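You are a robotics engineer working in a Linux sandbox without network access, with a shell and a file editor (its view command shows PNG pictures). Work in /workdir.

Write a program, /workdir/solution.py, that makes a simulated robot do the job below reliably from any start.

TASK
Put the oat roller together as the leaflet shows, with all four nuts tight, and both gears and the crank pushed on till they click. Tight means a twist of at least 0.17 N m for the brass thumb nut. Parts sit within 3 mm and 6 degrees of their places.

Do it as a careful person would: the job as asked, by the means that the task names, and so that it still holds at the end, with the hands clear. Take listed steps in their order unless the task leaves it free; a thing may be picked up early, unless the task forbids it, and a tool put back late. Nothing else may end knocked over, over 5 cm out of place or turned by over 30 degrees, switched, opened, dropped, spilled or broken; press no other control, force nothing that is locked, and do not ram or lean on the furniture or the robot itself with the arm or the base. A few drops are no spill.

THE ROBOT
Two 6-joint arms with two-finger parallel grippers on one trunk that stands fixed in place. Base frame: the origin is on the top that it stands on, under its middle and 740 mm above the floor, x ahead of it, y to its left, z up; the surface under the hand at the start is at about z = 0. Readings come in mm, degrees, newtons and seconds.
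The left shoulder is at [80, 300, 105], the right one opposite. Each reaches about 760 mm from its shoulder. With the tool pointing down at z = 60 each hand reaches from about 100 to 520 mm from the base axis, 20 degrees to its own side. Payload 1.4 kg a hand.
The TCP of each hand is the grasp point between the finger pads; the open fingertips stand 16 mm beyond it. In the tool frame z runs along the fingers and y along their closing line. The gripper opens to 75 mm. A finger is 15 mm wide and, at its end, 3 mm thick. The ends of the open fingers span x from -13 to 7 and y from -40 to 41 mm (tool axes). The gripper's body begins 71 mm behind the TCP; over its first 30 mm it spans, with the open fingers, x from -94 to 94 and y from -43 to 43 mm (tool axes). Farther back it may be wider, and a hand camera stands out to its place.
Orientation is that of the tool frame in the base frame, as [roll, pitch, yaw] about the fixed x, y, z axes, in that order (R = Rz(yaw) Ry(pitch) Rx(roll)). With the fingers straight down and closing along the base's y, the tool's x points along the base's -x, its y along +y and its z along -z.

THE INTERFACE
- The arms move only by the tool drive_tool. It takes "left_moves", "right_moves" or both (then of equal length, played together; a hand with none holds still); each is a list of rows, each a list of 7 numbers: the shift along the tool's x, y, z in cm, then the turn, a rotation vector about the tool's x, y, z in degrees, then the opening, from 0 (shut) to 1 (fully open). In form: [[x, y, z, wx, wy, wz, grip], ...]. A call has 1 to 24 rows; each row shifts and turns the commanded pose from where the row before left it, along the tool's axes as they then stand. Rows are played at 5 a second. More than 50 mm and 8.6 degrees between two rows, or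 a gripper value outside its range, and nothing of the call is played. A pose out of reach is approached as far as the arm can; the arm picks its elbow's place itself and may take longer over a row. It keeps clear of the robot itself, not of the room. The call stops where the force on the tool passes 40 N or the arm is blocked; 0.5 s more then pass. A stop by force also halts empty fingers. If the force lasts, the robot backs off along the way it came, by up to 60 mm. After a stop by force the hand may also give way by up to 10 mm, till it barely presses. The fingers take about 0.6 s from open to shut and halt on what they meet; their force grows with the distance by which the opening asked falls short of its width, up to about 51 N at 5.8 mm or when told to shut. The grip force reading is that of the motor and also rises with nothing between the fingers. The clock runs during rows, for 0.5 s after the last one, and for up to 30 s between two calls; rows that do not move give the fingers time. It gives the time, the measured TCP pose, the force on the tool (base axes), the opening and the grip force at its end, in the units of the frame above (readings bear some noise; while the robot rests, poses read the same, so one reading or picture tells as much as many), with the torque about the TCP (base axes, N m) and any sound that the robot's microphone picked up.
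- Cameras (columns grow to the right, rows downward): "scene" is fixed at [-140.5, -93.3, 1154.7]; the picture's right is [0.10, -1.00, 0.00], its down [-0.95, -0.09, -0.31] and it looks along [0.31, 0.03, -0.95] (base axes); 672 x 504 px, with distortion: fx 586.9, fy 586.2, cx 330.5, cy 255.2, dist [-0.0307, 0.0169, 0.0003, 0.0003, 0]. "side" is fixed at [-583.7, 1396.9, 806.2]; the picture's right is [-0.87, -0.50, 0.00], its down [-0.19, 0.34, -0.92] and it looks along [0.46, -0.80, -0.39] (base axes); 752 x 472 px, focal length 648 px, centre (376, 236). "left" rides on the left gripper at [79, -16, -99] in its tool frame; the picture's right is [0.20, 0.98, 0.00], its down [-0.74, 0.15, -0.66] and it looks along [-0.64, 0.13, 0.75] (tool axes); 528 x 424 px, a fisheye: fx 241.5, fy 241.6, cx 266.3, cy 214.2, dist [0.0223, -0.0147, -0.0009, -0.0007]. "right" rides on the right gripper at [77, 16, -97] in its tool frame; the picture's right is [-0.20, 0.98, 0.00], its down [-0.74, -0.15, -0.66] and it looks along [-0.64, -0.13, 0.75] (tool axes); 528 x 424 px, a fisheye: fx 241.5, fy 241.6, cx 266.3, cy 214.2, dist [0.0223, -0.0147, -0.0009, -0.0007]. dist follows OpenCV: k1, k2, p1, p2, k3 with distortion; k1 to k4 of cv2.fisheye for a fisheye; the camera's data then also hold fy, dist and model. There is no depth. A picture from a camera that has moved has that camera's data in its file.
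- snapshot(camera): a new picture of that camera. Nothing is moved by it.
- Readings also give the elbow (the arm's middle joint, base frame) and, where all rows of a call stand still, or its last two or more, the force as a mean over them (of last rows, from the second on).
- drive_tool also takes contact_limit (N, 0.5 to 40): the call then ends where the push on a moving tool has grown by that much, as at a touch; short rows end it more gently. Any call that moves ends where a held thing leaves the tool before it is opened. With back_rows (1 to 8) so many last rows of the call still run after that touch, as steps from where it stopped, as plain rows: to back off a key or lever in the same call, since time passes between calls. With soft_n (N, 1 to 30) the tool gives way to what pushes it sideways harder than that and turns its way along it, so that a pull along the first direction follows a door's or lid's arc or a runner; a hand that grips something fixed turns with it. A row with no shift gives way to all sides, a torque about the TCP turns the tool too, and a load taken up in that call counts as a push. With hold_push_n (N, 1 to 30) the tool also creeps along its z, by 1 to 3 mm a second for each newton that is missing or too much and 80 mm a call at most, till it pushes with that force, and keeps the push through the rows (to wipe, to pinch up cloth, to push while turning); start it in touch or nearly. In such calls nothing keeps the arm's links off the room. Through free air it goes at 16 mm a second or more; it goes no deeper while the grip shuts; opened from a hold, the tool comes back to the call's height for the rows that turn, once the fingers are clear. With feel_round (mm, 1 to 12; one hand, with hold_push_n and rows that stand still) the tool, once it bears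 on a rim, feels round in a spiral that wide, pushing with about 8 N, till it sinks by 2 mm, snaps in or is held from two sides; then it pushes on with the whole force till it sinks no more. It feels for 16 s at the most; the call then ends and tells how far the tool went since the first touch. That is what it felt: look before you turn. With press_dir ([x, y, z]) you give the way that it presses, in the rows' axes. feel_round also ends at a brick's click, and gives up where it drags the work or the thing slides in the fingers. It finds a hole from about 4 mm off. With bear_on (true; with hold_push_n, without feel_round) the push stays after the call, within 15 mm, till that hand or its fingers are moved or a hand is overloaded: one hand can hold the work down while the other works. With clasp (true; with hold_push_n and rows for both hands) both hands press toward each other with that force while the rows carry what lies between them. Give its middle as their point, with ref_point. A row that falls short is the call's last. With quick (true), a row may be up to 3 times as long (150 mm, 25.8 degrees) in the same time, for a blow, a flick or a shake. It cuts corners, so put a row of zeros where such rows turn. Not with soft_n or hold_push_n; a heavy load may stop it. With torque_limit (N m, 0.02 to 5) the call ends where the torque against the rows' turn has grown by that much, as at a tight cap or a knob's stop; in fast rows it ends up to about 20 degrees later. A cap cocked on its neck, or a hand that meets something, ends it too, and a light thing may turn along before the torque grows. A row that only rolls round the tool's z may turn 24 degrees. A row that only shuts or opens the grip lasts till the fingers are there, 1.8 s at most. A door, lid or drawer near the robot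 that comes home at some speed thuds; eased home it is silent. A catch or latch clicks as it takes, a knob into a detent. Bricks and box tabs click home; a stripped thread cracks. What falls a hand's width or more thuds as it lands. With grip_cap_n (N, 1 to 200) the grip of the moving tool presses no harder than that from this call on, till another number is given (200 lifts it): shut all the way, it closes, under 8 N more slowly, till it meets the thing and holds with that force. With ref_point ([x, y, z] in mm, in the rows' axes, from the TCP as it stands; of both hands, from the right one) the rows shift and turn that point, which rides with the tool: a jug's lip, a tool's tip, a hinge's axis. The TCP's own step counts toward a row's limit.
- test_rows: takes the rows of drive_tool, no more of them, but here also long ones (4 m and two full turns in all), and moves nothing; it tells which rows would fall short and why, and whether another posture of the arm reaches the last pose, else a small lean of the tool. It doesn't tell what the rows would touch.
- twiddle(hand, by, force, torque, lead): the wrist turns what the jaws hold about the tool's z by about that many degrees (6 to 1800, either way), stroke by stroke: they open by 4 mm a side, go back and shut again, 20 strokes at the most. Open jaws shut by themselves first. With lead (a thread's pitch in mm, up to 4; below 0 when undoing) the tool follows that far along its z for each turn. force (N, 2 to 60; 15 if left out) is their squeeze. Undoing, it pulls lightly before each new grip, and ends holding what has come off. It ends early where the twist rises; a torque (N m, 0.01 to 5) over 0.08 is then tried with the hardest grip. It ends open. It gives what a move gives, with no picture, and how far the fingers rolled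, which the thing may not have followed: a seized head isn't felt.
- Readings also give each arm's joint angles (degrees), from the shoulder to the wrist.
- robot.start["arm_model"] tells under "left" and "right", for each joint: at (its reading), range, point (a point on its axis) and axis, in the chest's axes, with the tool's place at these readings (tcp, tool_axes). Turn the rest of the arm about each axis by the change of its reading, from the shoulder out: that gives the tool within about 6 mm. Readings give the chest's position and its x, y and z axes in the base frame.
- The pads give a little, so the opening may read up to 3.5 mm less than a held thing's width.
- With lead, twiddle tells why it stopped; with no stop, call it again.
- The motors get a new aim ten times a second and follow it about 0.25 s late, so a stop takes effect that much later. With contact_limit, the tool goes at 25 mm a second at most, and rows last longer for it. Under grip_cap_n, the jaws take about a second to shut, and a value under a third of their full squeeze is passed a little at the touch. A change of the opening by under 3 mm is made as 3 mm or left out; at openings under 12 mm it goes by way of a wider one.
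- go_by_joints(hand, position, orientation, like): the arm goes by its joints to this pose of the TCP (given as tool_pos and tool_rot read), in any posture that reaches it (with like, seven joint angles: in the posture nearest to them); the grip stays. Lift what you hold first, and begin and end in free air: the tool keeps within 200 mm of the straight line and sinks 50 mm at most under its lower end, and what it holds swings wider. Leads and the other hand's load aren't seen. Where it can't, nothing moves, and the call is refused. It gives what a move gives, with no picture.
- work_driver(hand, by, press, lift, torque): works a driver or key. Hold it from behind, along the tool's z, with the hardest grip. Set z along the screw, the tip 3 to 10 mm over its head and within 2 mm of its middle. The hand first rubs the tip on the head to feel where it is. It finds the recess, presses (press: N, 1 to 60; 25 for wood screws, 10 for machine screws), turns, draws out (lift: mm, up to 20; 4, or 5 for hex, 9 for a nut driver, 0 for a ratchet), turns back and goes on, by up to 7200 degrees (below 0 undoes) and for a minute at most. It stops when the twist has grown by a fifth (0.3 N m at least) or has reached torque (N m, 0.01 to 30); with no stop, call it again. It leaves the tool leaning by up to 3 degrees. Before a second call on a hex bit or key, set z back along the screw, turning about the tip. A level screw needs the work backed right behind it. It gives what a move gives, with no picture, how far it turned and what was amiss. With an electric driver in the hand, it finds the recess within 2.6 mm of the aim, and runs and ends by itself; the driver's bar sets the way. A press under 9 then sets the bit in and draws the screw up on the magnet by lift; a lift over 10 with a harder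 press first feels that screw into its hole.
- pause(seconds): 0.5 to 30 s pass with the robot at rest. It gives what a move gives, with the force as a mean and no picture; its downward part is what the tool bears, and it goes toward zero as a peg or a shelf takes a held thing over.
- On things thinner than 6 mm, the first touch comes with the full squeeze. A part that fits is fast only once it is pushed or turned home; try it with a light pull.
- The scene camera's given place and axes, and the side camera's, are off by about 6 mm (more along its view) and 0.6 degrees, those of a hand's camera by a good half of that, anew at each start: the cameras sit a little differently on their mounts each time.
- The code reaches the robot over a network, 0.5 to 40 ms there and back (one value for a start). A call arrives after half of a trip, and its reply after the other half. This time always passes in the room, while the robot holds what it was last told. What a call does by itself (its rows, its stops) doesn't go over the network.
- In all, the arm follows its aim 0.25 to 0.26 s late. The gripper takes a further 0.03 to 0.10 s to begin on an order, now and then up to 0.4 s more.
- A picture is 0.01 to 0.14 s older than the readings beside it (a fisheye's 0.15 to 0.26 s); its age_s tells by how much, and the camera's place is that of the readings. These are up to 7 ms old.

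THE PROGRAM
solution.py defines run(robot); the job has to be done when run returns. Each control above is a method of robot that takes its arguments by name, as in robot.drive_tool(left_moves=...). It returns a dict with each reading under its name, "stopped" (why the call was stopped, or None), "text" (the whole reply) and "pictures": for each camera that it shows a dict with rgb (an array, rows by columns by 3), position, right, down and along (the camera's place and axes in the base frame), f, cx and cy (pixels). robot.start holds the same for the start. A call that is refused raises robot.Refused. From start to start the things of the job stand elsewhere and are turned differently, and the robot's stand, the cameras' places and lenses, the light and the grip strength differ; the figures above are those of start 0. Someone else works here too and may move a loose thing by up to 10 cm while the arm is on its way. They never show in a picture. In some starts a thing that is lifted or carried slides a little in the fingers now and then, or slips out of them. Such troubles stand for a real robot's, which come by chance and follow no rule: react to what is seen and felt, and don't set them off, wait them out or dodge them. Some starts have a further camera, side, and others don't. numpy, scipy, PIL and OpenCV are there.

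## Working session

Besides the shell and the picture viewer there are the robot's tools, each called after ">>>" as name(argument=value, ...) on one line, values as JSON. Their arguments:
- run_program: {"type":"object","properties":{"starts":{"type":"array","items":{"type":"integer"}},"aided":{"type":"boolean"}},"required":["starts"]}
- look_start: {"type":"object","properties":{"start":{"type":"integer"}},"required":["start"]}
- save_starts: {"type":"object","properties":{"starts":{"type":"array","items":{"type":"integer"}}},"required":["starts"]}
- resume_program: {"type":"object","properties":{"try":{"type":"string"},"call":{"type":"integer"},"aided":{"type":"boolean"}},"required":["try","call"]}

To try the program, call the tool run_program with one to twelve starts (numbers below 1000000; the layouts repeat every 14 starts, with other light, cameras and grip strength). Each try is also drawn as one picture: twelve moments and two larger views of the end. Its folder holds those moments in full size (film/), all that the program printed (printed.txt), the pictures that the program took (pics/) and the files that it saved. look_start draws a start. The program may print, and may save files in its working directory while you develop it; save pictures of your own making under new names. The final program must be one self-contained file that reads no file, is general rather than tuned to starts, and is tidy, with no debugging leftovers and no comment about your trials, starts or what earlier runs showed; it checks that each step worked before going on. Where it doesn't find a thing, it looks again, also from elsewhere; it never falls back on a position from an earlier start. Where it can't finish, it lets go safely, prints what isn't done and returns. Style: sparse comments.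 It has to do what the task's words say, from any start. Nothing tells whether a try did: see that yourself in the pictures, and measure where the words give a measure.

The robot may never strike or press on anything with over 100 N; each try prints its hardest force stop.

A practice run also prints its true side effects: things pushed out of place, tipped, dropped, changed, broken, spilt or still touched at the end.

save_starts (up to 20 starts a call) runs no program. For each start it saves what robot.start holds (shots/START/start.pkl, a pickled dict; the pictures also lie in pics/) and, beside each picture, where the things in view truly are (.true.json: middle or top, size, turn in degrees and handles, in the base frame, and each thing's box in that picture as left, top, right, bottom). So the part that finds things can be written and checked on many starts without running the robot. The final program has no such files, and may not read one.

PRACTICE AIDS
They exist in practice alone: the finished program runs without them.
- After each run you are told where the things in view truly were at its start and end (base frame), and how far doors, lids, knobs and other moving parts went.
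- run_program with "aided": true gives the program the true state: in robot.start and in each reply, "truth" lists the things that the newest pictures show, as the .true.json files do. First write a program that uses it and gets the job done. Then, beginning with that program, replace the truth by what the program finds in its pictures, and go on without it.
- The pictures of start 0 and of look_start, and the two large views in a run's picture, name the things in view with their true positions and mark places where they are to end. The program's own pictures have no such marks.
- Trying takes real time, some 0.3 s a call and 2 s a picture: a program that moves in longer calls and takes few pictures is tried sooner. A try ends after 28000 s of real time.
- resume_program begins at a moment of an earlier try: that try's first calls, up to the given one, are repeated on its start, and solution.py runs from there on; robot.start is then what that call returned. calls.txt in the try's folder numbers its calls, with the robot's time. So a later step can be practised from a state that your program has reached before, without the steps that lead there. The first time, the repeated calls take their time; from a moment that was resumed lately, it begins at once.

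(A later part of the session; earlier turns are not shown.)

```bash
cd /workdir; cat src/h_marm.py src/i_a_scout.py
```

```text
# ---------------------------------------------------------------- moving an arm

UP = np.array([0.0, 0.0, 1.0])
STIFFNESS = np.array([300, 440, 400, 11, 14.5, 11]) * np.pi / 180


class Trouble(Exception):
    """A step did not work; it may be tried again."""


class Arm(ArmModel):
    """`aim` is the commanded pose as far as it is known, `target` the readings it should lead to."""

    def __init__(self, robot, world, side):
        super().__init__(world, side)
        self.robot, self.clicked, self.hold, self.place = robot, False, None, None
        self.read(robot.start)
        self.target, self.aim, self.grip = self.q, self.chain.forward(self.q), self.opening
        self.push = None

    def read(self, reply):
        R = Rotation.from_euler('xyz', reply[self.side + '_tool_rot'], degrees=True).as_matrix()
        self.q = self.chain.inverse(pose(R, reply[self.side + '_tool_pos']))[0]
        self.opening, self.squeeze = reply[self.side + '_opening'], reply[self.side + '_finger_force']
        self.force = np.array(reply.get(self.side + '_mean force', reply[self.side + '_force']), float)
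        self.torque = np.array(reply[self.side + '_wrist_torque'], float)
        self.stopped = reply.get('stopped')
        self.clicked |= any(sound in line for line in reply.get('text', '').split('\n') if 'heard' in line for sound in ('snap', 'click'))
        self.note(reply)  #D

    @property
    def held(self):
        return next((t for t in self.world.things if t.parent is self), None)

    def give(self, q, push=None):
        """How far the soft joints must be aimed beyond q to carry the load and put a (point, force) on it."""
        loads = [push] if push else []
        if self.held and self.load:
            loads.append((apply(self.held.rel, self.held.shape.middle), self.load * UP))
        return sum((self.chain.effort(q, *load) for load in loads), np.zeros(np.shape(q))) / STIFFNESS

    def resync(self):
        self.target, self.push = self.q, None
        self.aim = self.chain.forward(self.q + self.give(self.q))

    def play(self, aims, grips, **options):
        rows, stride = [], 3 if options.get('quick') else 1
        for B, grip in zip(aims, grips):
            d, a = gap(self.aim, B)
            count, A = int(max(d / 48, a / 8.3) / stride) + 1, self.aim
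            for k in range(count):
                C = blend(A, B, (k + 1) / count)
                step, self.aim = twist_of(inv(self.aim) @ C), C
                rows.append([*map(float, step[3:] / 10), *map(float, np.degrees(step[:3])), min(grip, 75) / 75])
        self.grip = grips[-1]
        calls = -(-len(rows) // 24)
        for k in range(calls):
            part = rows[k * len(rows) // calls:(k + 1) * len(rows) // calls]
            reply = self.robot.drive_tool(**{self.side + '_moves': part}, **options)
            self.read(reply)
            if self.held and self.load and self.opening < max(self.hold.width - 6, 0.8):
                self.lose()
            if self.stopped or 'out of reach' in reply['text']:
                self.stopped = self.stopped or 'out of reach'
                self.resync()
                return False
        return True

    def lose(self):
        thing, self.load = self.held, 0.0
        self.world.put_on_table(thing, moved(thing.pose, -thing.middle[2] * UP), 30, 30)
        thing.lost = True
        self.resync()
        raise Trouble('the %s slipped out of the fingers' % thing.kind)

    def follow(self, way, pace=35, trust=0.5, push=None, grip=None, rest=2, **options):
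        """Goes through joint waypoints; in free air, `trust` of the remaining error is learnt."""
        way = [self.target, *way]
        Q = np.vstack([np.linspace(a, b, int(np.abs(a - b).max()) + 2) for a, b in zip(way, way[1:])])
        share = np.linspace(0, 1, len(Q))[:, None]
        Q = Q + share * self.give(Q, push) + (1 - share) * self.give(Q, self.push)
        T = self.chain.forward(Q)
        turns = np.degrees(np.linalg.norm(log_rot(np.swapaxes(T[:-1, :3, :3], 1, 2) @ T[1:, :3, :3]), axis=1))
        time = np.cumsum(np.r_[0, np.maximum(np.linalg.norm(np.diff(T[:, :3, 3], axis=0), axis=1) / pace,
                                             turns / (20 if options.get('quick') else min(7.5, pace / 2))) + 1e-9])
        count = int(time[-1] + 1 + 1.2 * (time[-1] > 1))
        speed = np.minimum(np.minimum(np.arange(count), np.arange(count)[::-1]) + 1, 2.0)
        at = np.cumsum(speed) / speed.sum() * time[-1]
        aims = self.chain.forward(np.stack([np.interp(at, time, joint) for joint in Q.T], -1))
        aims = [*aims, *[aims[-1]] * rest]
        self.target, self.push = way[-1], push
        if not self.play(aims, [self.grip if grip is None else grip] * len(aims), **options):
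            return False
        self.aim = blend(self.aim, self.chain.forward(self.q + self.give(self.q, push)), trust)
        return True

    def line(self, T, pace=12, **options):
        A = self.tool_at(self.target)
        count = int(max(gap(A, T)) / 5) + 1
        Q, margin = self.joints_for(np.array([blend(A, T, (k + 1) / count) for k in range(count)]))
        if margin.min() < -3:
            raise Trouble('a pose is out of reach')
        return self.follow(np.clip(Q, Q_LOW - 1, Q_HIGH + 1), pace, **options)

    def retreat(self, distance=36):
        """Draws the hand back along its fingers, as far as the joints allow."""
        ways = [self.pose @ shift(z=-distance * k) for k in (1, 0.8, 0.6)] + [moved(self.pose, distance * k * UP) for k in (0.7, 0.4)]
        for T in ways:
            if self.joints_for(T)[1] > -2.5:
                return self.line(T, 8)

    def settle(self, T, point, free=UP, within=0.35):
        """Brings a point of the tool frame to where T has it; along `free` a larger error is let pass."""
        for _ in range(5):
            error = apply(self.pose, point) - apply(T, point)
            if np.linalg.norm(error - 0.65 * free * (error @ free)) < within and gap(self.pose, T)[1] < 0.5:
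                break
            self.line(T, trust=0.6)
        log('settle', np.round(error, 2))  #D

    def travel(self, q, grip=None):
        self.grip = max(self.grip, grip or 0)
        way = Room(self).route(self.target, q)
        if way is None:
            raise Trouble('no clear way for the %s arm' % self.side)
        if not self.follow(way[1:], 32 if self.held else 42, grip=grip):
            raise Trouble('the %s arm was stopped on its way: %s' % (self.side, self.stopped))

    def fingers(self, opening, **options):
        return self.play([self.aim] * 2, [opening] * 2, **options)

    def picture(self):
        self.forget_play(np.exp(-np.abs(self.q - self.seen_at).max() / 15))
        self.seen_at = self.q
        return self.robot.snapshot(camera=self.side)['pictures'][self.side]

    def look(self, view=None, skip=None):
        self.view, things = view or View(self.picture()), [t for t in self.world.things if t is not skip]
        before = self.camera  #D
        for _ in range(1 if self.settled else 2):
            tracks = self.world.observe(self, self.view, things, self.held is None and self.opening > 12)
            self.looks += sum(t.quality > 0.5 for t in tracks) > 2
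        self.drawn(tracks, before)  #D


# ---------------------------------------------------------------- keeping track of things

LOOKOUTS = (((-15, 75, 82, 60, 110), (5, 60, -50)), ((15, 45, 82, 60, 110), (35, -20)), ((-15, 75, 82, 120, -110), (110, 50, -10)))


def flat_axes(thing):
    return pose(thing.pose[:3, :3].T, thing.shape.middle)


class Scout:
    def __init__(self, robot):
        self.robot, self.world = robot, World()
        self.arms = [Arm(robot, self.world, side) for side in ('left', 'right')]
        self.scene = FixedEye(self.world, robot.start['pictures']['scene'])
        self.base, self.table, self.reserved = self.world.of('base')[0], None, []
        self.tried, self.poised = None, []

    def loose(self, *kinds):
        """The parts that still lie about, of some kinds or of all."""
        return [t for t in self.world.of(*(kinds or SEATS)) if t.parent is None and not t.lost]

    def park(self, arm, avoid=None):
        """Puts an arm up out of the way, and clear of the spheres `avoid`."""
        parked, room = np.abs(arm.target[1:] - PARKED).max() < 2, Room(arm)

        def space(yaw):
            C, r = arm_balls(arm, np.r_[yaw, PARKED])
            if room.ball_gaps(np.r_[yaw, PARKED][None]).min() < 15:
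                return -np.inf
            return 0 if avoid is None else min((cdist(C, avoid[0]) - r[:, None] - avoid[1])[5:].min(), 70)

        yaw = max([arm.target[0]] * int(parked) + [-15, -40, 10, -65, 35, -90], key=space)
        if not parked or yaw != arm.target[0]:
            arm.travel(np.r_[yaw, PARKED])

    def go(self, arm, q, grip=None):
        for other in self.arms:
            if other is not arm:
                self.park(other, arm_balls(arm, q))
        arm.travel(q, grip)

    def shoot(self, eye):
        if eye is self.scene:
            shot = Shot(self.world, eye, self.robot.snapshot(camera='scene')['pictures']['scene'])
            self.world.observe(eye, shot.view)
            scene_log(self, shot)  #D
        else:
            shot = Shot(self.world, eye, eye.picture())
            eye.look(shot.view)
        return shot

    def find(self, things, shots, area, least=0.66):
        for thing in things:
            thing.lost = True
        Chart(self.world, [shot for shot in shots if shot.eye.settled], area).find(things, least)
        log('find', *['%s %s' % (t.kind, '--' if t.lost else '%s %d %.2f' % (np.round(t.pose[:2, 3]), yaw_of(t.pose), t.sure)) for t in things])  #D
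        return not any(thing.lost for thing in things)

    def survey(self):
        shots = [] if self.scene.settled else [Shot(self.world, self.scene, self.robot.start['pictures']['scene'])]
        for arm in self.arms:
            arm.follow([np.r_[arm.q[0], PARKED[:4], arm.q[5]], np.r_[-45, PARKED]], 42)
        shots.append(self.shoot(self.scene))
        self.scene.settled = True
        self.find(self.world.things, shots, EVERYWHERE, 0.88)
        for thing in self.world.known:
            self.world.tie(thing, self.scene)
        self.search(self.world.things, shots)
        corners = [apply(t.pose, t.shape.hull) for t in self.world.things] + [FOOT_PLATES, [(-48, 0, 0)]]
        self.table = ConvexHull(np.vstack(corners)[:, :2]).equations
        for thing in self.world.of(*TWO_WAYS):
            if thing.sure < 0.2:
                self.refind(thing, shots)

    def search(self, things, shots):
        """Looks over the whole table, from more and more places, until these things are found."""
        for posture, yaws in LOOKOUTS:
            for arm, yaw in product(self.arms, yaws):
                q = np.r_[yaw, posture]
                if Room(arm, alone=True).ball_gaps(q[None]).min() > 15:
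                    self.go(arm, q, 75)
                    shots.append(self.shoot(arm))
            if self.find(things, shots, EVERYWHERE):
                return
        raise Trouble('not found: ' + ', '.join(thing.kind for thing in things if thing.lost))

    def vantage(self, spot, distance, shun=None):
        """Brings a hand's camera to where it sees a spot well, from another side than `shun`; returns the arm."""
        views = (rz(np.arange(0, 360, 30.0))[:, None] @ ry(np.arange(12, 70, 14.0)) @ rx(180)).reshape(-1, 4, 4)
        views = (views[:, None] @ rz(np.arange(0, 360, 45.0))).reshape(-1, 4, 4)
        cost = 4 * (1 + views[:, 2, 2]) + (0 if shun is None else 4 * np.maximum(views[:, :3, 2] @ unit(spot - shun) - 0.6, 0))
        found = []
        for arm in self.arms:
            G = shift(*spot) @ views @ shift(z=-distance) @ rx(-15) @ inv(arm.mount)
            Q = arm.joints_for(G, False)[0]
            total, i = Room(arm, alone=True).best(G[:, None], cost + np.abs(Q - arm.q).sum(1) / 300 + 9 * (G[:, 2, 3] < 105), 110, 200)
            if i is not None:
                found.append((total, arm, Q[i]))
        if not found:
            raise Trouble('a place cannot be looked at')
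        _, arm, q = min(found, key=lambda f: f[0])
        self.go(arm, q, 75)
        return arm

    def refind(self, thing, shots=()):
        """Looks for a thing round its last place, and then everywhere."""
        spot, shun, shots = thing.middle, None, list(shots)
        things = [thing, *self.world.of(*ROLLERS)] if thing.kind == 'cradle' else [thing]
        area = spot[:2] - 240, spot[:2] + 240
        if not shots:
            shots.append(self.shoot(self.scene))
            self.find(things, shots, area, 0.8)
        for _ in range(2):
            arm = self.vantage(spot if thing.lost else thing.middle, 300 if thing.lost else 230, shun)
            shun, thing.lost = arm.camera[:3, 3], True
            shots.append(self.shoot(arm))
            if self.find(things, shots, area) and thing.sure > 0.15:
                return
        if thing.lost:
            self.search(things, shots)

    def review(self):
        """Finds anew what is lost, or no longer shows where it was."""
        view, gone = self.shoot(self.scene).view, [t for t in self.world.things if t.lost]
        for thing in self.loose() + [self.base]:
            if thing.match is not None:
                gone += [thing] * (thing.match < min(0.3, thing.shown - 0.2))
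                thing.shown = thing.match
        for thing in gone:
            log('GONE', thing.kind, thing.lost, thing.match, np.round(thing.middle))  #D
            if any(t.parent is thing for t in self.world.things):
                self.world.widen(self.scene, view, thing, [spread((0, 0, k / 3), (k, k, 0)) for k in (6, 15, 40)], flat_axes(thing))
            else:
                self.refind(thing)

    def sight(self, arm, thing):
        arm.look()
        free = thing.kind not in ROUND
        self.world.widen(arm, arm.view, thing, [spread((0, 0, free * k / 1.5), (k, k, 0)) for k in (4, 11)], flat_axes(thing))
        if (thing.match or 0) < 0.38:
            thing.lost = not any(t.parent is thing for t in self.world.things)
            raise Trouble('the %s is not where it was' % thing.kind)
```

```bash
cd /workdir; cat src/i_job.py
```

```text
# ---------------------------------------------------------------- carrying things

TIP = np.array([0.0, 0.0, 15.5])
SEARCH = np.array([(0, 0), (1.2, 0), (-1.2, 0), (0, 0), (0, 1), (0, -1), (2.4, 0), (-2.4, 0), (1.4, 1.2), (-1.4, -1.2), (1.4, -1.2), (-1.4, 1.2)])


class Place:
    """Where a thing is to go: it comes in against `out` and first meets its seat `entry` before the goal.

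    It is let go `short` of the goal, leaning aside by `lean`, and comes to rest within `play` of `home` from the goal."""

    def __init__(self, goal, entry=0.0, play=None, out=UP, lean=(0, 0, 0), home=(0, 0, 0), short=0.0, turns=None, push=0.0):
        self.out, self.lean, self.home = np.array([out, lean, home], float)
        self.goal, self.entry, self.play, self.short, self.turns, self.push = goal, entry, play, short, turns, push

    def on(self, T):
        place = copy(self)
        place.goal, place.out, place.lean, place.home = T @ self.goal, *(T[:3, :3] @ v for v in (self.out, self.lean, self.home))
        return place

    def left(self, T):
        return (T[:3, 3] - self.goal[:3, 3]) @ self.out

    def at(self, distance, goal=None):
        return moved(self.goal if goal is None else goal, self.out * distance)

    def goals(self, kind):
        return self.goal @ (symmetries(kind) if self.turns is None else self.turns)

    def paths(self, G):
        free = moved(self.at(self.short, G), self.home)
        return np.stack([free, self.at(self.entry / 2, G), free @ shift(z=-18), free @ shift(z=-36), self.at(self.entry + 16, G)], -3)


def shaft_seat(y, x, end, rest, push, turns=None):
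    return Place(shift(x, y, SHAFT_Z) @ rest, end - x, spread(0.6, (0.5, 0.5, 0.5)), (1, 0, 0), turns=turns, push=push)


SEATS = {
    'frame': [Place(shift(STUD_X, 0, PLATE), STUD_TOP - PLATE, spread((0.1, 0.1, 0.8), (0.8, 0.6, 0.1)), lean=(2, 0, 0)).on(rz(a))
              for a in (0, 180)],
    'box': [Place(shift(0, -2.2, PLATE), FRAME_TOP - PLATE, spread((0.1, 0.1, 1), (1, 1, 0.1)), lean=(0, 4.5, 0), home=(0, 3, 0), short=5.5)],
    'fluted roller': [Place(shift(0, -ROLLER_Y, SHAFT_Z), 21, spread((0.1, 0.2, 0.5), (0.7, 0.5, 0.2)))],
    'black roller': [Place(shift(0, ROLLER_Y, SHAFT_Z), 21, spread((0.1, 0.2, 0.5), (0.7, 0.5, 0.2)))],
    'bar': [Place(shift(a * STUD_X, 0, FRAME_TOP), STUD_TOP - FRAME_TOP, spread((0.2, 0.2, 0.7), (0.5, 0.5, 0.1)),
                  lean=(min(0.5 * a, 0), 0, 0), short=5.5) for a in (-1, 1)],
    'nut': [Place(shift(*at, BAR_TOP), STUD_TOP - BAR_TOP, spread(0.3, (0.2, 0.2, 0.2)), short=6) for at in STUDS],
    'white gear': [shaft_seat(ROLLER_Y, 48, 60, ry(90), 16)],
    'brass gear': [shaft_seat(-ROLLER_Y, 48, 74, ry(90), 16)],
    'crank': [shaft_seat(-ROLLER_Y, 61, 74, np.eye(4), 8, rx(np.arange(-45, 46, 7.5)))],
    'hopper': [Place(shift(0, 0, BAR_TOP), 11, spread((0.2, 0.2, 1), (0.8, 0.8, 0.2)))],
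    'lid': [Place(shift(0, 0, BAR_TOP + 70), 6, spread((0.2, 0.2, 1.5), (1.2, 1.2, 0.2)))]}


def pick_paths(G):
    return np.stack([G, G @ shift(z=-18), G @ shift(z=-42), moved(G, 22 * UP)], -3)


def slant(paths):
    """A cost for a tilted closing line; infinite where the hand would dip into the table."""
    low = apply(paths[:, 0], hand_shape(20, 1.0).hull)[..., 2].min(-1)
    return np.where(low > -4, 0.6 * paths[:, 0, 2, 1] ** 2, np.inf)


def wrench(arm, poses, force, slack=0.0):
    """A cost for what a push with the fingertips asks of the soft wrist."""
    torque = np.abs(arm.chain.effort(arm.joints_for(poses, False)[0], TIP, force)[..., 3:]).max(-1)
    return np.where(torque < 3 + slack / 5, torque ** 2 / 2, np.inf)


def touches(spot, out, toward, azimuths, leans, opening=0):
    """Tool poses whose foremost fingertip corner touches a spot on a face that looks along `out`."""
    side = unit(np.cross(toward, out))
    frame = pose(np.array([np.cross(side, -out), side, -out]).T, spot)
    G = frame @ rz(np.array(azimuths, float))[:, None, None] @ ry(np.array(leans, float))[:, None] @ rz(np.arange(0, 360, 15.0))
    G, tips = G.reshape(-1, 4, 4), hand_shape(opening).hull
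    tips = apply(G, tips[tips[:, 2] > 15]) - spot
    weight = np.exp(-(tips @ out))[..., None]
    contact = (tips * weight).sum(1) / weight.sum(1)
    return moved(G, -contact + (contact @ out - (tips @ out).min(1))[:, None] * out)


class Choices:
    """What each grip would cost one arm at one end of a carry; the exact cost is worked out on demand."""

    def __init__(self, room, grips, paths, spares, costs=0.0):
        self.room, self.grips, self.paths, self.spares, self.known = room, grips, paths, spares, {}
        self.costs = costs + slant(paths.reshape(-1, *paths.shape[2:])).reshape(paths.shape[:2])
        self.bound = (self.costs + strain(room.arm, paths, room.slack).max(-1)).min(1)

    def exact(self, i):
        """Cost, index of the path, and the room to leave beside each finger."""
        if i not in self.known:
            for k, spare in enumerate(self.spares):
                cost, j = self.room.best(self.paths[i], self.costs[i], self.grips[i].opening(spare))
                self.known[i] = cost + k, j, spare
                if j is not None:
                    break
        return self.known[i]

    def some(self, count):
        """The cheaper of the ways that work."""
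        order = [i for i in np.argsort(self.bound + [g.cost for g in self.grips]) if self.bound[i] < np.inf]
        return list(islice((Way(self, i) for i in order if self.exact(i)[0] < np.inf), count))


class Way:
    """How one arm uses one grip at one end of a carry."""

    def __init__(self, choices, i):
        self.arm, self.grip = choices.room.arm, choices.grips[i]
        cost, self.index, self.spare = choices.exact(i)
        self.cost, self.path, self.swept = cost + self.grip.cost, choices.paths[i][self.index], np.zeros((0, 4))

    @property
    def zone(self):
        """Spheres round the room that it needs."""
        arm, hand = self.arm, hand_shape(round(self.grip.opening(self.spare)), self.arm.chain.sign).balls
        C, r = arm_balls(arm, arm.joints_for(self.path[0], False)[0], False)
        return np.vstack([np.c_[C, r], self.swept, *[placed(T, hand) for T in self.path]])


def placed(T, balls):
    return np.c_[apply(T, balls[:, :3]), balls[:, 3]]


def by_cost(ways):
    return sorted(ways, key=lambda way: way.cost)


def pick_choices(room, kind, T, grips):
    tools = np.array([g.tool for g in grips])[:, None]
    return Choices(room, grips, pick_paths(T @ symmetries(kind) @ tools), (6, 3))


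def place_costs(arm, place, goals, G, slack=0.0):
    """What it costs to push a thing home with the tool at G, and to leave it swung away from its rest."""
    costs = wrench(arm, G, -place.push * place.out, slack) if place.push else 0.0
    return costs + 8 * (place.turns is not None) * (1 - goals[..., 2, 2])


def place_choices(room, kind, place, grips):
    goals = place.goals(kind)
    G = goals @ np.array([g.tool for g in grips])[:, None]
    return Choices(room, grips, place.paths(G), (3.5, 2), place_costs(room.arm, place, goals, G, room.slack))


def cheapest(first, second):
    """The way to pick whose grip serves both ends of a carry best, in a list that is empty if there is none."""
    own = np.array([g.cost for g in first.grips])
    bound, found = own + first.bound + second.bound, []
    for i in np.argsort(bound):
        least = found[0].cost if found else np.inf
        if bound[i] >= least - 0.3:
            break
        cost = own[i] + second.exact(i)[0]
        if cost + first.bound[i] < least and cost + first.exact(i)[0] < least:
            found = [Way(first, i)]
            found[0].cost += second.exact(i)[0]
    return found


def overhang(arm, T):
    """How far the fingertips would reach into the table with the held thing at T."""
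    low = apply(T @ inv(arm.held.rel), hand_shape(round(arm.opening)).hull)[:, 2].min()
    return np.clip(0.5 - low, 0, 10) * (arm.held.kind not in ROLLERS)


class Hands(Scout):
    """Picking up and putting down."""

    def grasp(self, thing, way):
        arm, grip, turn = way.arm, way.grip, symmetries(thing.kind)[way.index]
        tool, centre, self.tried = turn @ grip.tool, apply(turn, grip.centre), grip
        log('PICK', thing.kind, arm.side, np.round(thing.pose[:3, 3]), 'tool z', np.round((thing.pose @ tool)[:3, 2], 2), 'x', np.round((thing.pose @ tool)[:3, 0], 2), 'centre', grip.centre, 'cost', round(grip.cost, 2), round(way.cost, 2), way.spare)  #D
        self.go(arm, arm.joints_for(thing.pose @ tool @ shift(z=-42))[0], grip.opening(way.spare))
        self.world.loosen(thing, spread((0, 0, thing.kind not in ROUND), (1, 1, 0)), flat_axes(thing))
        self.sight(arm, thing)
        arm.line(thing.pose @ tool @ shift(z=-18))
        self.sight(arm, thing)
        arm.line(thing.pose @ tool, 8)
        arm.settle(thing.pose @ tool, apply(inv(tool), centre), within=0.6)
        arm.hold = Grip(tool, centre, grip.width, grip.cost)

    def pick(self, thing, way):
        self.grasp(thing, way)
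        arm, grip, tool, centre = way.arm, way.grip, way.arm.hold.tool, way.arm.hold.centre
        if thing.pose[2, 3] < 30:
            thing.stood = thing.pose
        self.world.hand_over(thing, arm)
        arm.fingers(0)
        log('closed', arm.opening, 'for', grip.width, 'rel', np.round(twist_of(inv(tool) @ inv(thing.rel)) * [57.3, 57.3, 57.3, 1, 1, 1], 1))  #D
        if not max(grip.width - 4.5, 0.8) < arm.opening < grip.width + 2.5:
            self.let_go(arm, max(grip.opening(way.spare), arm.opening + 6), None)
            thing.lost = True
            raise Trouble('the grip on the %s failed' % thing.kind)
        axes = pose(tool[:3, :3], centre)
        self.world.loosen(thing, spread((1.5, 0.5, 1.5), (0.4, 1.5, 0.4)), axes)
        self.world.pin(thing, inv(tool), spread((0.5, 20, 0.5), (20, 0.2, 20)), axes)
        arm.load = WEIGHT.get(thing.kind, 0.3)
        arm.line(moved(arm.pose, 22 * UP), 8, rest=2)
        self.check_hold(arm, 1.0)

    def check_hold(self, arm, slip):
        """Sees how the held thing lies in the fingers now; True if it has slid."""
        thing, sd = arm.held, spread((0.4, 1.5, 0.8), (1, 0.1, 1))
        before, axes = thing.rel, pose(inv(thing.rel)[:3, :3], arm.hold.centre)
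        self.world.loosen(thing, slip * sd, axes)
        arm.look()
        self.world.widen(arm, arm.view, thing, (4 * sd, 8 * sd), axes)
        log('in hand', np.round(twist_of(inv(arm.hold.tool) @ inv(thing.rel)) * [57.3, 57.3, 57.3, 1, 1, 1], 1), thing.match, 'F', arm.force, arm.torque)  #D
        return max(gap(before @ axes, thing.rel @ axes)) > 3.5

    def let_go(self, arm, opening, parent):
        thing = arm.held
        self.world.hand_over(thing, parent)
        arm.load, arm.push, arm.target = 0.0, None, arm.q
        arm.play([arm.chain.forward(arm.q)] * 3, [arm.grip, opening, opening])
        self.world.loosen(thing, spread(0.7, 0.7))
        arm.retreat()

    def carry(self, arm, place):
        """Brings the held thing to just before its place; returns the goal chosen and the room beside the fingers."""
        thing, arm.place = arm.held, place
        for _ in range(3):
            grip = Grip(inv(thing.rel), arm.hold.centre, arm.hold.width, 0)
            cost, j, spare = place_choices(Room(arm, alone=True, slack=2.5), thing.kind, place, [grip]).exact(0)
            if j is None:
                raise Trouble('the %s cannot be put in place as it is held' % thing.kind)
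            turn = inv(place.goal) @ place.goals(thing.kind)[j]
            log('CARRY', thing.kind, round(cost, 1), 'tool z', np.round((place.goal @ turn @ grip.tool)[:3, 2], 2))  #D
            self.go(arm, arm.joints_for(place.at(place.entry + 16) @ turn @ grip.tool)[0])
            if not self.check_hold(arm, 1.5):
                break
        return turn, spare

    def set_down(self, arm, T):
        thing, place = arm.held, Place(moved(T, overhang(arm, T) * UP), 8 * (arm.held.kind in ROLLERS))
        turn, spare = self.carry(arm, place)
        arm.line(place.at(5) @ turn @ inv(thing.rel))
        arm.line(place.at(-1.5) @ turn @ inv(thing.rel), 3, trust=0)
        self.let_go(arm, arm.hold.opening(spare), None)
        self.world.put_on_table(thing, T if thing.kind in ROLLERS else T @ turn, 2, 3)
        self.sight(arm, thing)

    def insert(self, arm, locate):
        """Feeds the held thing a little way into the place that `locate` gives from what is known."""
        thing = arm.held
        turn, spare = self.carry(arm, locate())
        for offset in SEARCH:
            for _ in range(2):
                place = locate()
                T = place.at(place.entry + 3) @ turn @ inv(thing.rel)
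                arm.line(T, 6)
                self.check_hold(arm, 0.3)
                place = locate()
                if gap(T @ thing.rel, place.at(place.entry + 3) @ turn)[0] < 1.5:
                    break
            across = unit(np.cross(place.out, thing.middle - arm.camera[:3, 3]))
            T = moved(place.at(place.entry + 2.5), offset @ np.array([np.cross(across, place.out), across])) @ turn @ inv(thing.rel)
            arm.line(T)
            arm.settle(T, thing.rel[:3, 3], place.out)
            before, depth = arm.force, 8.5 if place.push else min(5.0, place.entry - place.short - 1.5 * bool(place.short))
            arm.line(moved(T, -place.out * (2.5 + depth)), 1.5, trust=0, contact_limit=14)
            left, resisted = place.left(thing.pose), (arm.force - before) @ place.out > 5
            log('bite', offset, 'left', round(left, 1), 'of', place.entry, 'F', arm.force - before, arm.torque, 'off', self.off(thing, place, turn), arm.stopped)  #D
            if left < place.entry - 5.7 or (not place.push and not resisted and left < place.entry - depth + 1.9):
                return turn, spare
            arm.line(T, 3, trust=0)
        raise Trouble('the %s does not go in' % thing.kind)

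    def slide(self, arm, place, turn, end, lean=0.0, within=1.6, tries=7):
        """Slides the held thing on until it is `end` from its goal, freeing it where it catches; True if it got there."""
        thing, left = arm.held, None
        side = unit(np.cross(place.out, (0.1, 1, 0.1)))
        for k in range(tries):
            wander = lean + 1.2 * min(k, 1) * rotvec(2.4 * k * place.out) @ side
            tool = moved(place.goal, wander) @ turn @ inv(thing.rel)
            if k:
                arm.line(place.at(min(left + 2.5, place.entry - 2), tool), 3, trust=0)
            arm.line(place.at(end - 1.5, tool), 5, trust=0, contact_limit=6 + arm.load + 1.5 * k)
            if k % 3 == 2:
                self.check_hold(arm, 0.7)
            left = place.left(thing.pose)
            log('slide', k, 'F', arm.force, arm.torque, 'off', self.off(thing, place, turn), arm.stopped)  #D
            if left < end + within:
                return True
        return False

    def off(self, thing, place, turn):  #D
        return np.round(twist_of(inv(place.goal @ turn) @ thing.pose) * [57.3, 57.3, 57.3, 1, 1, 1], 1)  #D

    def poise(self, spots, out, leans, force, distance, opening=0, skip=(), extra=()):
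        """Brings a fingertip to some distance before one of some spots on a face that looks along `out`: (arm, touching pose)."""
        found = []
        for arm, spot in product(self.arms, spots):
            G = touches(spot, out, (0.1, 0.3, 1), range(0, 360, 30), leans, opening)
            paths = np.stack([moved(G, d * out) for d in (3, distance / 2, distance)], 1)
            costs = wrench(arm, G, -force * out) + 2 * (1 + G[:, :3, 2] @ out)
            costs += sum(3 * old.cost * (G[:, :3, 2] @ old.way > 0.9) for old in self.poised if old.arm is arm)
            cost, i = Room(arm, skip, extra, True).best(paths, costs, opening, 300)
            if i is not None:
                found.append((cost, arm, G[i]))
        if not found:
            raise Trouble('no finger gets to the place to push')
        cost, arm, G = min(found, key=lambda f: f[0])
        log('POISE', arm.side, cost, np.round(G[:3, 2], 2), np.round(out, 2))  #D
        self.tried = SimpleNamespace(arm=arm, way=G[:3, 2], cost=0.0)
        self.poised.append(self.tried)
        self.go(arm, arm.joints_for(moved(G, distance * out))[0], opening)
        return arm, G

    def press(self, thing, place, spots, forces, opening=0, lean=60, enough=np.inf):
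        """Presses a thing on toward its place with the fingertips, at one of some spots (in its frame)."""
        before = thing.pose
        arm, G = self.poise(apply(before, spots), place.out, range(0, lean + 1, 12), min(forces[-1], enough, 18), 30, opening)
        arm.look()
        G, place = thing.pose @ inv(before) @ G, place.on(thing.pose @ inv(before))
        arm.line(place.at(3, G))
        T = place.at(-place.left(thing.pose), G)
        self.push(arm, T, TIP, place.out, forces, enough)
        arm.line(place.at(30, T))
        return arm

    def shove(self, thing, goal, spot, out):
        """Moves a light thing sideways to a goal, with a fingertip on a spot (in its frame) that looks along `out`."""
        before, distance = self.base.pose, max((apply(thing.pose, spot) - apply(goal, spot)) @ out, 0) + 14
        arm, G = self.poise([apply(goal, spot)], out, range(15, 91, 15), 3, distance, 0, (thing,), [(thing.shape, goal)])
        arm.look()
        G = self.base.pose @ inv(before) @ G
        arm.line(moved(G, distance * out))
        arm.line(moved(G, -0.8 * out), 2.5, trust=0, rest=3)
        arm.line(moved(G, 14 * out), 5)
        return arm

    def push(self, arm, T, point, out, forces, enough=np.inf):
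        """Pushes harder and harder, till there is a click or the force felt is enough."""
        arm.clicked, idle = False, arm.force
        for force in forces:
            went = arm.line(T, 3, trust=0, push=(point, -force * out), rest=3)
            log('push', force, 'F', round((arm.force - idle) @ out, 1), arm.force, arm.torque, 'off', apply(arm.pose, point) - apply(T, point), round(gap(arm.pose, T)[1], 1), arm.clicked)  #D
            if arm.clicked or not went or (arm.force - idle) @ out > enough or (apply(T, point) - apply(arm.pose, point)) @ out > 6:
                break
        arm.line(T, 3, trust=0)
```

```bash
cd /workdir; cat src/j_move.py
```

```text
# ---------------------------------------------------------------- rearranging things on the table

def floor_map(points, discs=()):
    """A function that tells how far places on the table are from some points, from discs (x, y, r) and from the trunk."""
    corner, free = np.array(EVERYWHERE[0]), np.ones((525, 350), np.uint8)
    cells = np.clip((points[:, :2] - corner) / 4 + 0.5, 0, (349, 524)).astype(int)
    free[cells[:, 1], cells[:, 0]] = 0
    for x, y, r in [(0, 0, 50), (-60, 0, 50), *discs]:
        cv2.circle(free, (round((x - corner[0]) / 4), round((y - corner[1]) / 4)), round(r / 4), 0, -1)
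    distance = 4 * cv2.distanceTransform(free, cv2.DIST_L2, 5)
    return lambda P: lookup(distance, (P[..., :2] - corner) / 4)


def beyond(value, low, high):
    return np.maximum(np.maximum(low - value, value - high), 0)


def reach_of(arm, P):
    return np.linalg.norm(P[..., :2] - arm.chain.foot[:2], axis=-1)


def finger_spots(thing, outward):
    """Where a fingertip may draw a thing in: hooked over its far top edge, or pressed on its top."""
    P = apply(thing.pose, thing.shape.skin[0])
    centre = P.mean(0)
    P = P[np.abs((P - centre) @ np.cross(UP, outward)) < 5]
    along, top = (P - centre) @ outward, P[:, 2].max()
    spots = [(along[P[:, 2] > top - 2.5].max() + 6, top - 1.6)]
    spots += [(s, P[np.abs(along - s) < 3, 2].max()) for s in (0, -8, -24, -40) if np.any(np.abs(along - s) < 3)]
    return [np.r_[(centre + s * outward)[:2], z] for s, z in spots]


class Mover(Hands):
    def pick_ways(self, thing, skip=()):
        return by_cost(way for arm in self.arms
                       for way in pick_choices(Room(arm, skip, alone=True), thing.kind, thing.pose, grips_of(thing.kind)).some(8))

    def place_ways(self, thing, places, skip=()):
        rooms = [Room(arm, (thing, *skip), alone=True) for arm in self.arms]
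        return by_cost(way for room, place in product(rooms, places)
                       for way in place_choices(room, thing.kind, place, grips_for(thing)).some(max(3, 8 // len(places))))

    def carry_ways(self, things, places, skip=(), extra=()):
        """Ways to take one of some like things straight to one of the places."""
        kind, ways = things[0].kind, []
        for arm in self.arms:
            room = Room(arm, skip, alone=True)
            ends = [place_choices(Room(arm, skip, extra, True), kind, place, grips_of(kind)) for place in places]
            for thing in things:
                first = pick_choices(room, kind, thing.pose, grips_of(kind))
                for k, second in enumerate(ends):
                    for way in cheapest(first, second):
                        way.thing, way.place = thing, k
                        ways.append(way)
        return by_cost(ways)

    def inside_table(self, P):
        """How far places lie within the part of the table that things stood on."""
        return -(P[:, :2] @ self.table[:, :2].T + self.table[:, 2]).max(1)

    def stops(self, thing, zone):
        """Clear places for a thing, and what each costs."""
        space = floor_map(Room(self.arms[0], (thing,), alone=True).points, [*self.reserved, *zone])
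        spots = np.array(list(product(range(-20, 660, 24), range(-720, 721, 24), [0])), float)
        spots = spots[(self.inside_table(spots) > 0.5 * thing.shape.radius) & (space(spots) > 20)]
        spins = rz(np.arange(0, 1 if thing.kind in ROUND else 360 if thing.kind in ROLLERS else 360 / len(symmetries(thing.kind)), 20.0))
        lying = shift(z=15.5) if thing.kind in ROLLERS else thing.pose if thing.parent is None and thing.pose[2, 3] < 20 else thing.stood
        lying = moved(lying, -apply(lying, thing.shape.middle) * [1, 1, 0])
        stops = (moved(np.tile(np.eye(4), (len(spots), 1, 1)), spots)[:, None] @ spins @ lying).reshape(-1, 4, 4)
        room = (space(apply(stops, thing.shape.balls[:, :3])) - thing.shape.balls[:, 3]).min(1)
        stops, room = (x[room > (22 if thing.kind in ROLLERS else 10)] for x in (stops, room))
        awkward = [np.minimum(beyond(reach_of(arm, stops[:, :3, 3]), 230, 500) / 100, 1.5) for arm in self.arms]
        by_trunk = beyond(np.linalg.norm(stops[:, :2, 3] + (30, 0), axis=1), 200, np.inf) / 50
        return stops, 25 / np.minimum(room, 60) + np.min(awkward, 0) + 0.4 * np.max(awkward, 0) + by_trunk

    def best_stop(self, thing, givers, takers=(), zone=()):
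        """A place where one of the giving ways can leave a thing for one of the taking ways: (giver, pose), or None."""
        kind, legs = thing.kind, [leg for leg in (givers, takers) if leg]
        stops, cost = self.stops(thing, zone)
        poses = stops[:, None] @ symmetries(kind)[::3 if kind in ROUND else 36 if kind in ROLLERS else 1]

        def bound(way):
            G = poses @ way.grip.tool
            level = slant(G.reshape(-1, 1, 4, 4)).reshape(G.shape[:2])
            return (level + np.maximum(strain(way.arm, G), strain(way.arm, G @ shift(z=-42)))).min(1)

        def exact(leg, way, T):
            if leg is givers:
                return place_choices(rooms[way.arm], kind, Place(T), [way.grip]).exact(0)[0]
            return pick_choices(Room(way.arm, (thing,), [(thing.shape, T)], True), kind, T, [way.grip]).exact(0)[0]

        rooms = {arm: Room(arm, (thing,), alone=True) for arm in self.arms}
        tables, best = [np.array([way.cost + bound(way) for way in leg]) for leg in legs] if len(stops) else [], (np.inf, None)
        for tries in range(200 if tables else 0):
            total = cost + sum(table.min(0) for table in tables)
            s = total.argmin()
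            if total[s] + 0.3 + tries / 20 >= best[0]:
                break
            near, found = np.linalg.norm(stops[:, :2, 3] - stops[s, :2, 3], axis=1) < 40, cost[s]
            chosen = [table[:, s].argmin() for table in tables]
            for leg, table, i in zip(legs, tables, chosen):
                true = leg[i].cost + exact(leg, leg[i], stops[s])
                table[i, near] += np.clip(true - table[i, s], 0, 1.5)
                found += true
            cost[s] += 1
            if found < best[0]:
                best = found, (givers[chosen[0]], stops[s])
        return best[1]

    def relay(self, thing, givers, takers=(), zone=()):
        found = self.best_stop(thing, givers, takers, zone)
        log('RELAY', thing.kind, np.round(thing.middle), len(givers), len(takers), found and np.round(found[1][:2, 3]))  #D
        if found:
            self.pick(thing, found[0])
            self.set_down(found[0].arm, found[1])
        return bool(found)

    def put_aside(self, thing, zone=(), busy=()):
        if not self.relay(thing, self.lay_hold(thing, busy), (), zone):
            raise Trouble('there is no room for the %s' % thing.kind)

    def make_way(self, plan, busy):
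        """Puts aside the loose thing that is most in the way of a plan; False if the plan fails even without them all."""
        others = [t for t in self.loose() if t not in busy]
        ways = plan(others) if others and len(busy) < 4 else []
        if not ways:
            return False
        zone = ways[0].zone

        def distance(thing):
            balls = placed(thing.pose, thing.shape.balls)
            return (cdist(balls[:, :3], zone[:, :3]) - balls[:, 3:] - zone[:, 3]).min()

        blocker = min(others, key=distance)
        log('MAKE WAY', blocker.kind, distance(blocker), [t.kind for t in busy])  #D
        self.put_aside(blocker, zone[zone[:, 2] - zone[:, 3] < 2 * blocker.middle[2] + 10][:, [0, 1, 3]], busy)
        return True

    def lay_hold(self, thing, busy=()):
        """Ways to pick a thing up, once others are out of the way and it has been drawn within reach."""
        busy, failed = (*busy, thing), 0
        for _ in range(12):
            ways = self.pick_ways(thing)
            if ways:
                return ways
            if not self.make_way(lambda skip: self.pick_ways(thing, skip), busy):
                ways = self.draw_ways(thing)
                if ways:
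                    failed += not self.draw(thing, ways[failed // 2 % len(ways)], min(5 + 2.5 * failed, 10))
                elif not self.make_way(lambda skip: self.draw_ways(thing, skip), busy):
                    break
        raise Trouble('the %s cannot be reached' % thing.kind)

    def draw_ways(self, thing, skip=()):
        """For each spot of a far thing, the best way to draw it nearer with a fingertip."""
        arm = min(self.arms, key=lambda a: reach_of(a, thing.middle))
        room, balls = Room(arm, (thing, *skip), alone=True), placed(thing.pose, thing.shape.balls)
        space, radial = floor_map(room.points), unit((thing.middle - arm.chain.foot) * [1, 1, 0])
        skin, wanted = apply(thing.pose, thing.shape.skin[0][::3]), np.clip(reach_of(arm, thing.middle) - 615, 35, 70)
        found = {}
        for angle, length in product((0, 15, -15, 30, -30, 45, -45), (wanted, 30) if reach_of(arm, thing.middle) > 560 and thing.pose[2, 3] < 20 else ()):
            outward = apply(rz(angle), radial)
            steps = np.outer(np.linspace(0, -length, 5), outward)
            gaps = space(skin + steps[:, None]).min(1)
            if gaps[1:].min() < min(gaps[0], 8):
                continue
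            for k, spot in enumerate(finger_spots(thing, outward)):
                own = k / 2 + (angle / 30) ** 2 + (wanted - length) / 25 + 10 / min(gaps[-1] + 3, 30)
                if k in found and found[k].cost < own + 1:
                    continue
                G = touches(spot, UP, radial, (-12, 0, 12), range(34, 76, 3), 13)
                G = G[apply(G, hand_shape(13, arm.chain.sign).hull)[..., 2].min(-1) > 3]
                paths = np.stack([moved(G, 2.5 * UP), moved(G, 16 * UP), moved(G, 2.5 * UP + steps[-1])], 1)
                for way in Choices(room, [Grip(np.eye(4), spot, 0, own)], paths[None], (0,)).some(1) if len(G) else []:
                    way.step, way.swept = steps[-1], np.vstack([balls + [*step, 0] for step in steps])
                    found[k] = min(way, found.get(k, way), key=lambda w: w.cost)
        return by_cost(found.values())

    def draw(self, thing, way, force):
        """Draws a thing along the table with a fingertip; True if it followed."""
        arm, G = way.arm, moved(way.path[0], -2.5 * UP)
        point, start, offset = apply(inv(G), way.grip.centre), thing.middle, moved(G, -thing.middle)
        log('DRAW', thing.kind, np.round(thing.middle), round(reach_of(arm, thing.middle)), np.round(G[:3, :3].T, 2).tolist(), way.grip.centre - start, way.step, round(way.cost, 1), force)  #D
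        self.go(arm, arm.joints_for(moved(G, 28 * UP + 40 * unit(way.step)))[0], 13)
        self.world.loosen(thing, spread((0, 0, thing.kind not in ROUND), (1, 1, 0)), flat_axes(thing))
        self.sight(arm, thing)
        arm.line(moved(offset, thing.middle + 16 * UP + 12 * unit(way.step)))
        self.sight(arm, thing)
        G, start, push = moved(offset, thing.middle), thing.middle, (point, -force * UP)
        arm.line(moved(G, 5 * UP), 5)
        log('over', apply(arm.pose, point) - apply(G, point), arm.force, arm.q, arm.stopped)  #D
        arm.line(G, 3, trust=0, push=push)
        log('pressed', apply(arm.pose, point) - apply(G, point), arm.force, arm.stopped)  #D
        arm.line(moved(G, way.step), 8, trust=0, push=push)
        log('drawn', apply(arm.pose, point) - apply(G, point), arm.force, arm.stopped)  #D
        arm.line(moved(G, way.step + 25 * UP), 8, trust=0)
        view, T = View(arm.picture()), thing.pose
        for share in (0.9, 0.5, 0):
            self.world.put_on_table(thing, moved(T, share * way.step), 8, 10)
            arm.look(view)
            if (thing.match or 0) > 0.45:
                log('after', thing.middle - start, thing.match)  #D
                return np.linalg.norm(thing.middle - start) > 12
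        self.refind(thing)
        return np.linalg.norm(thing.middle - start) > 12
```

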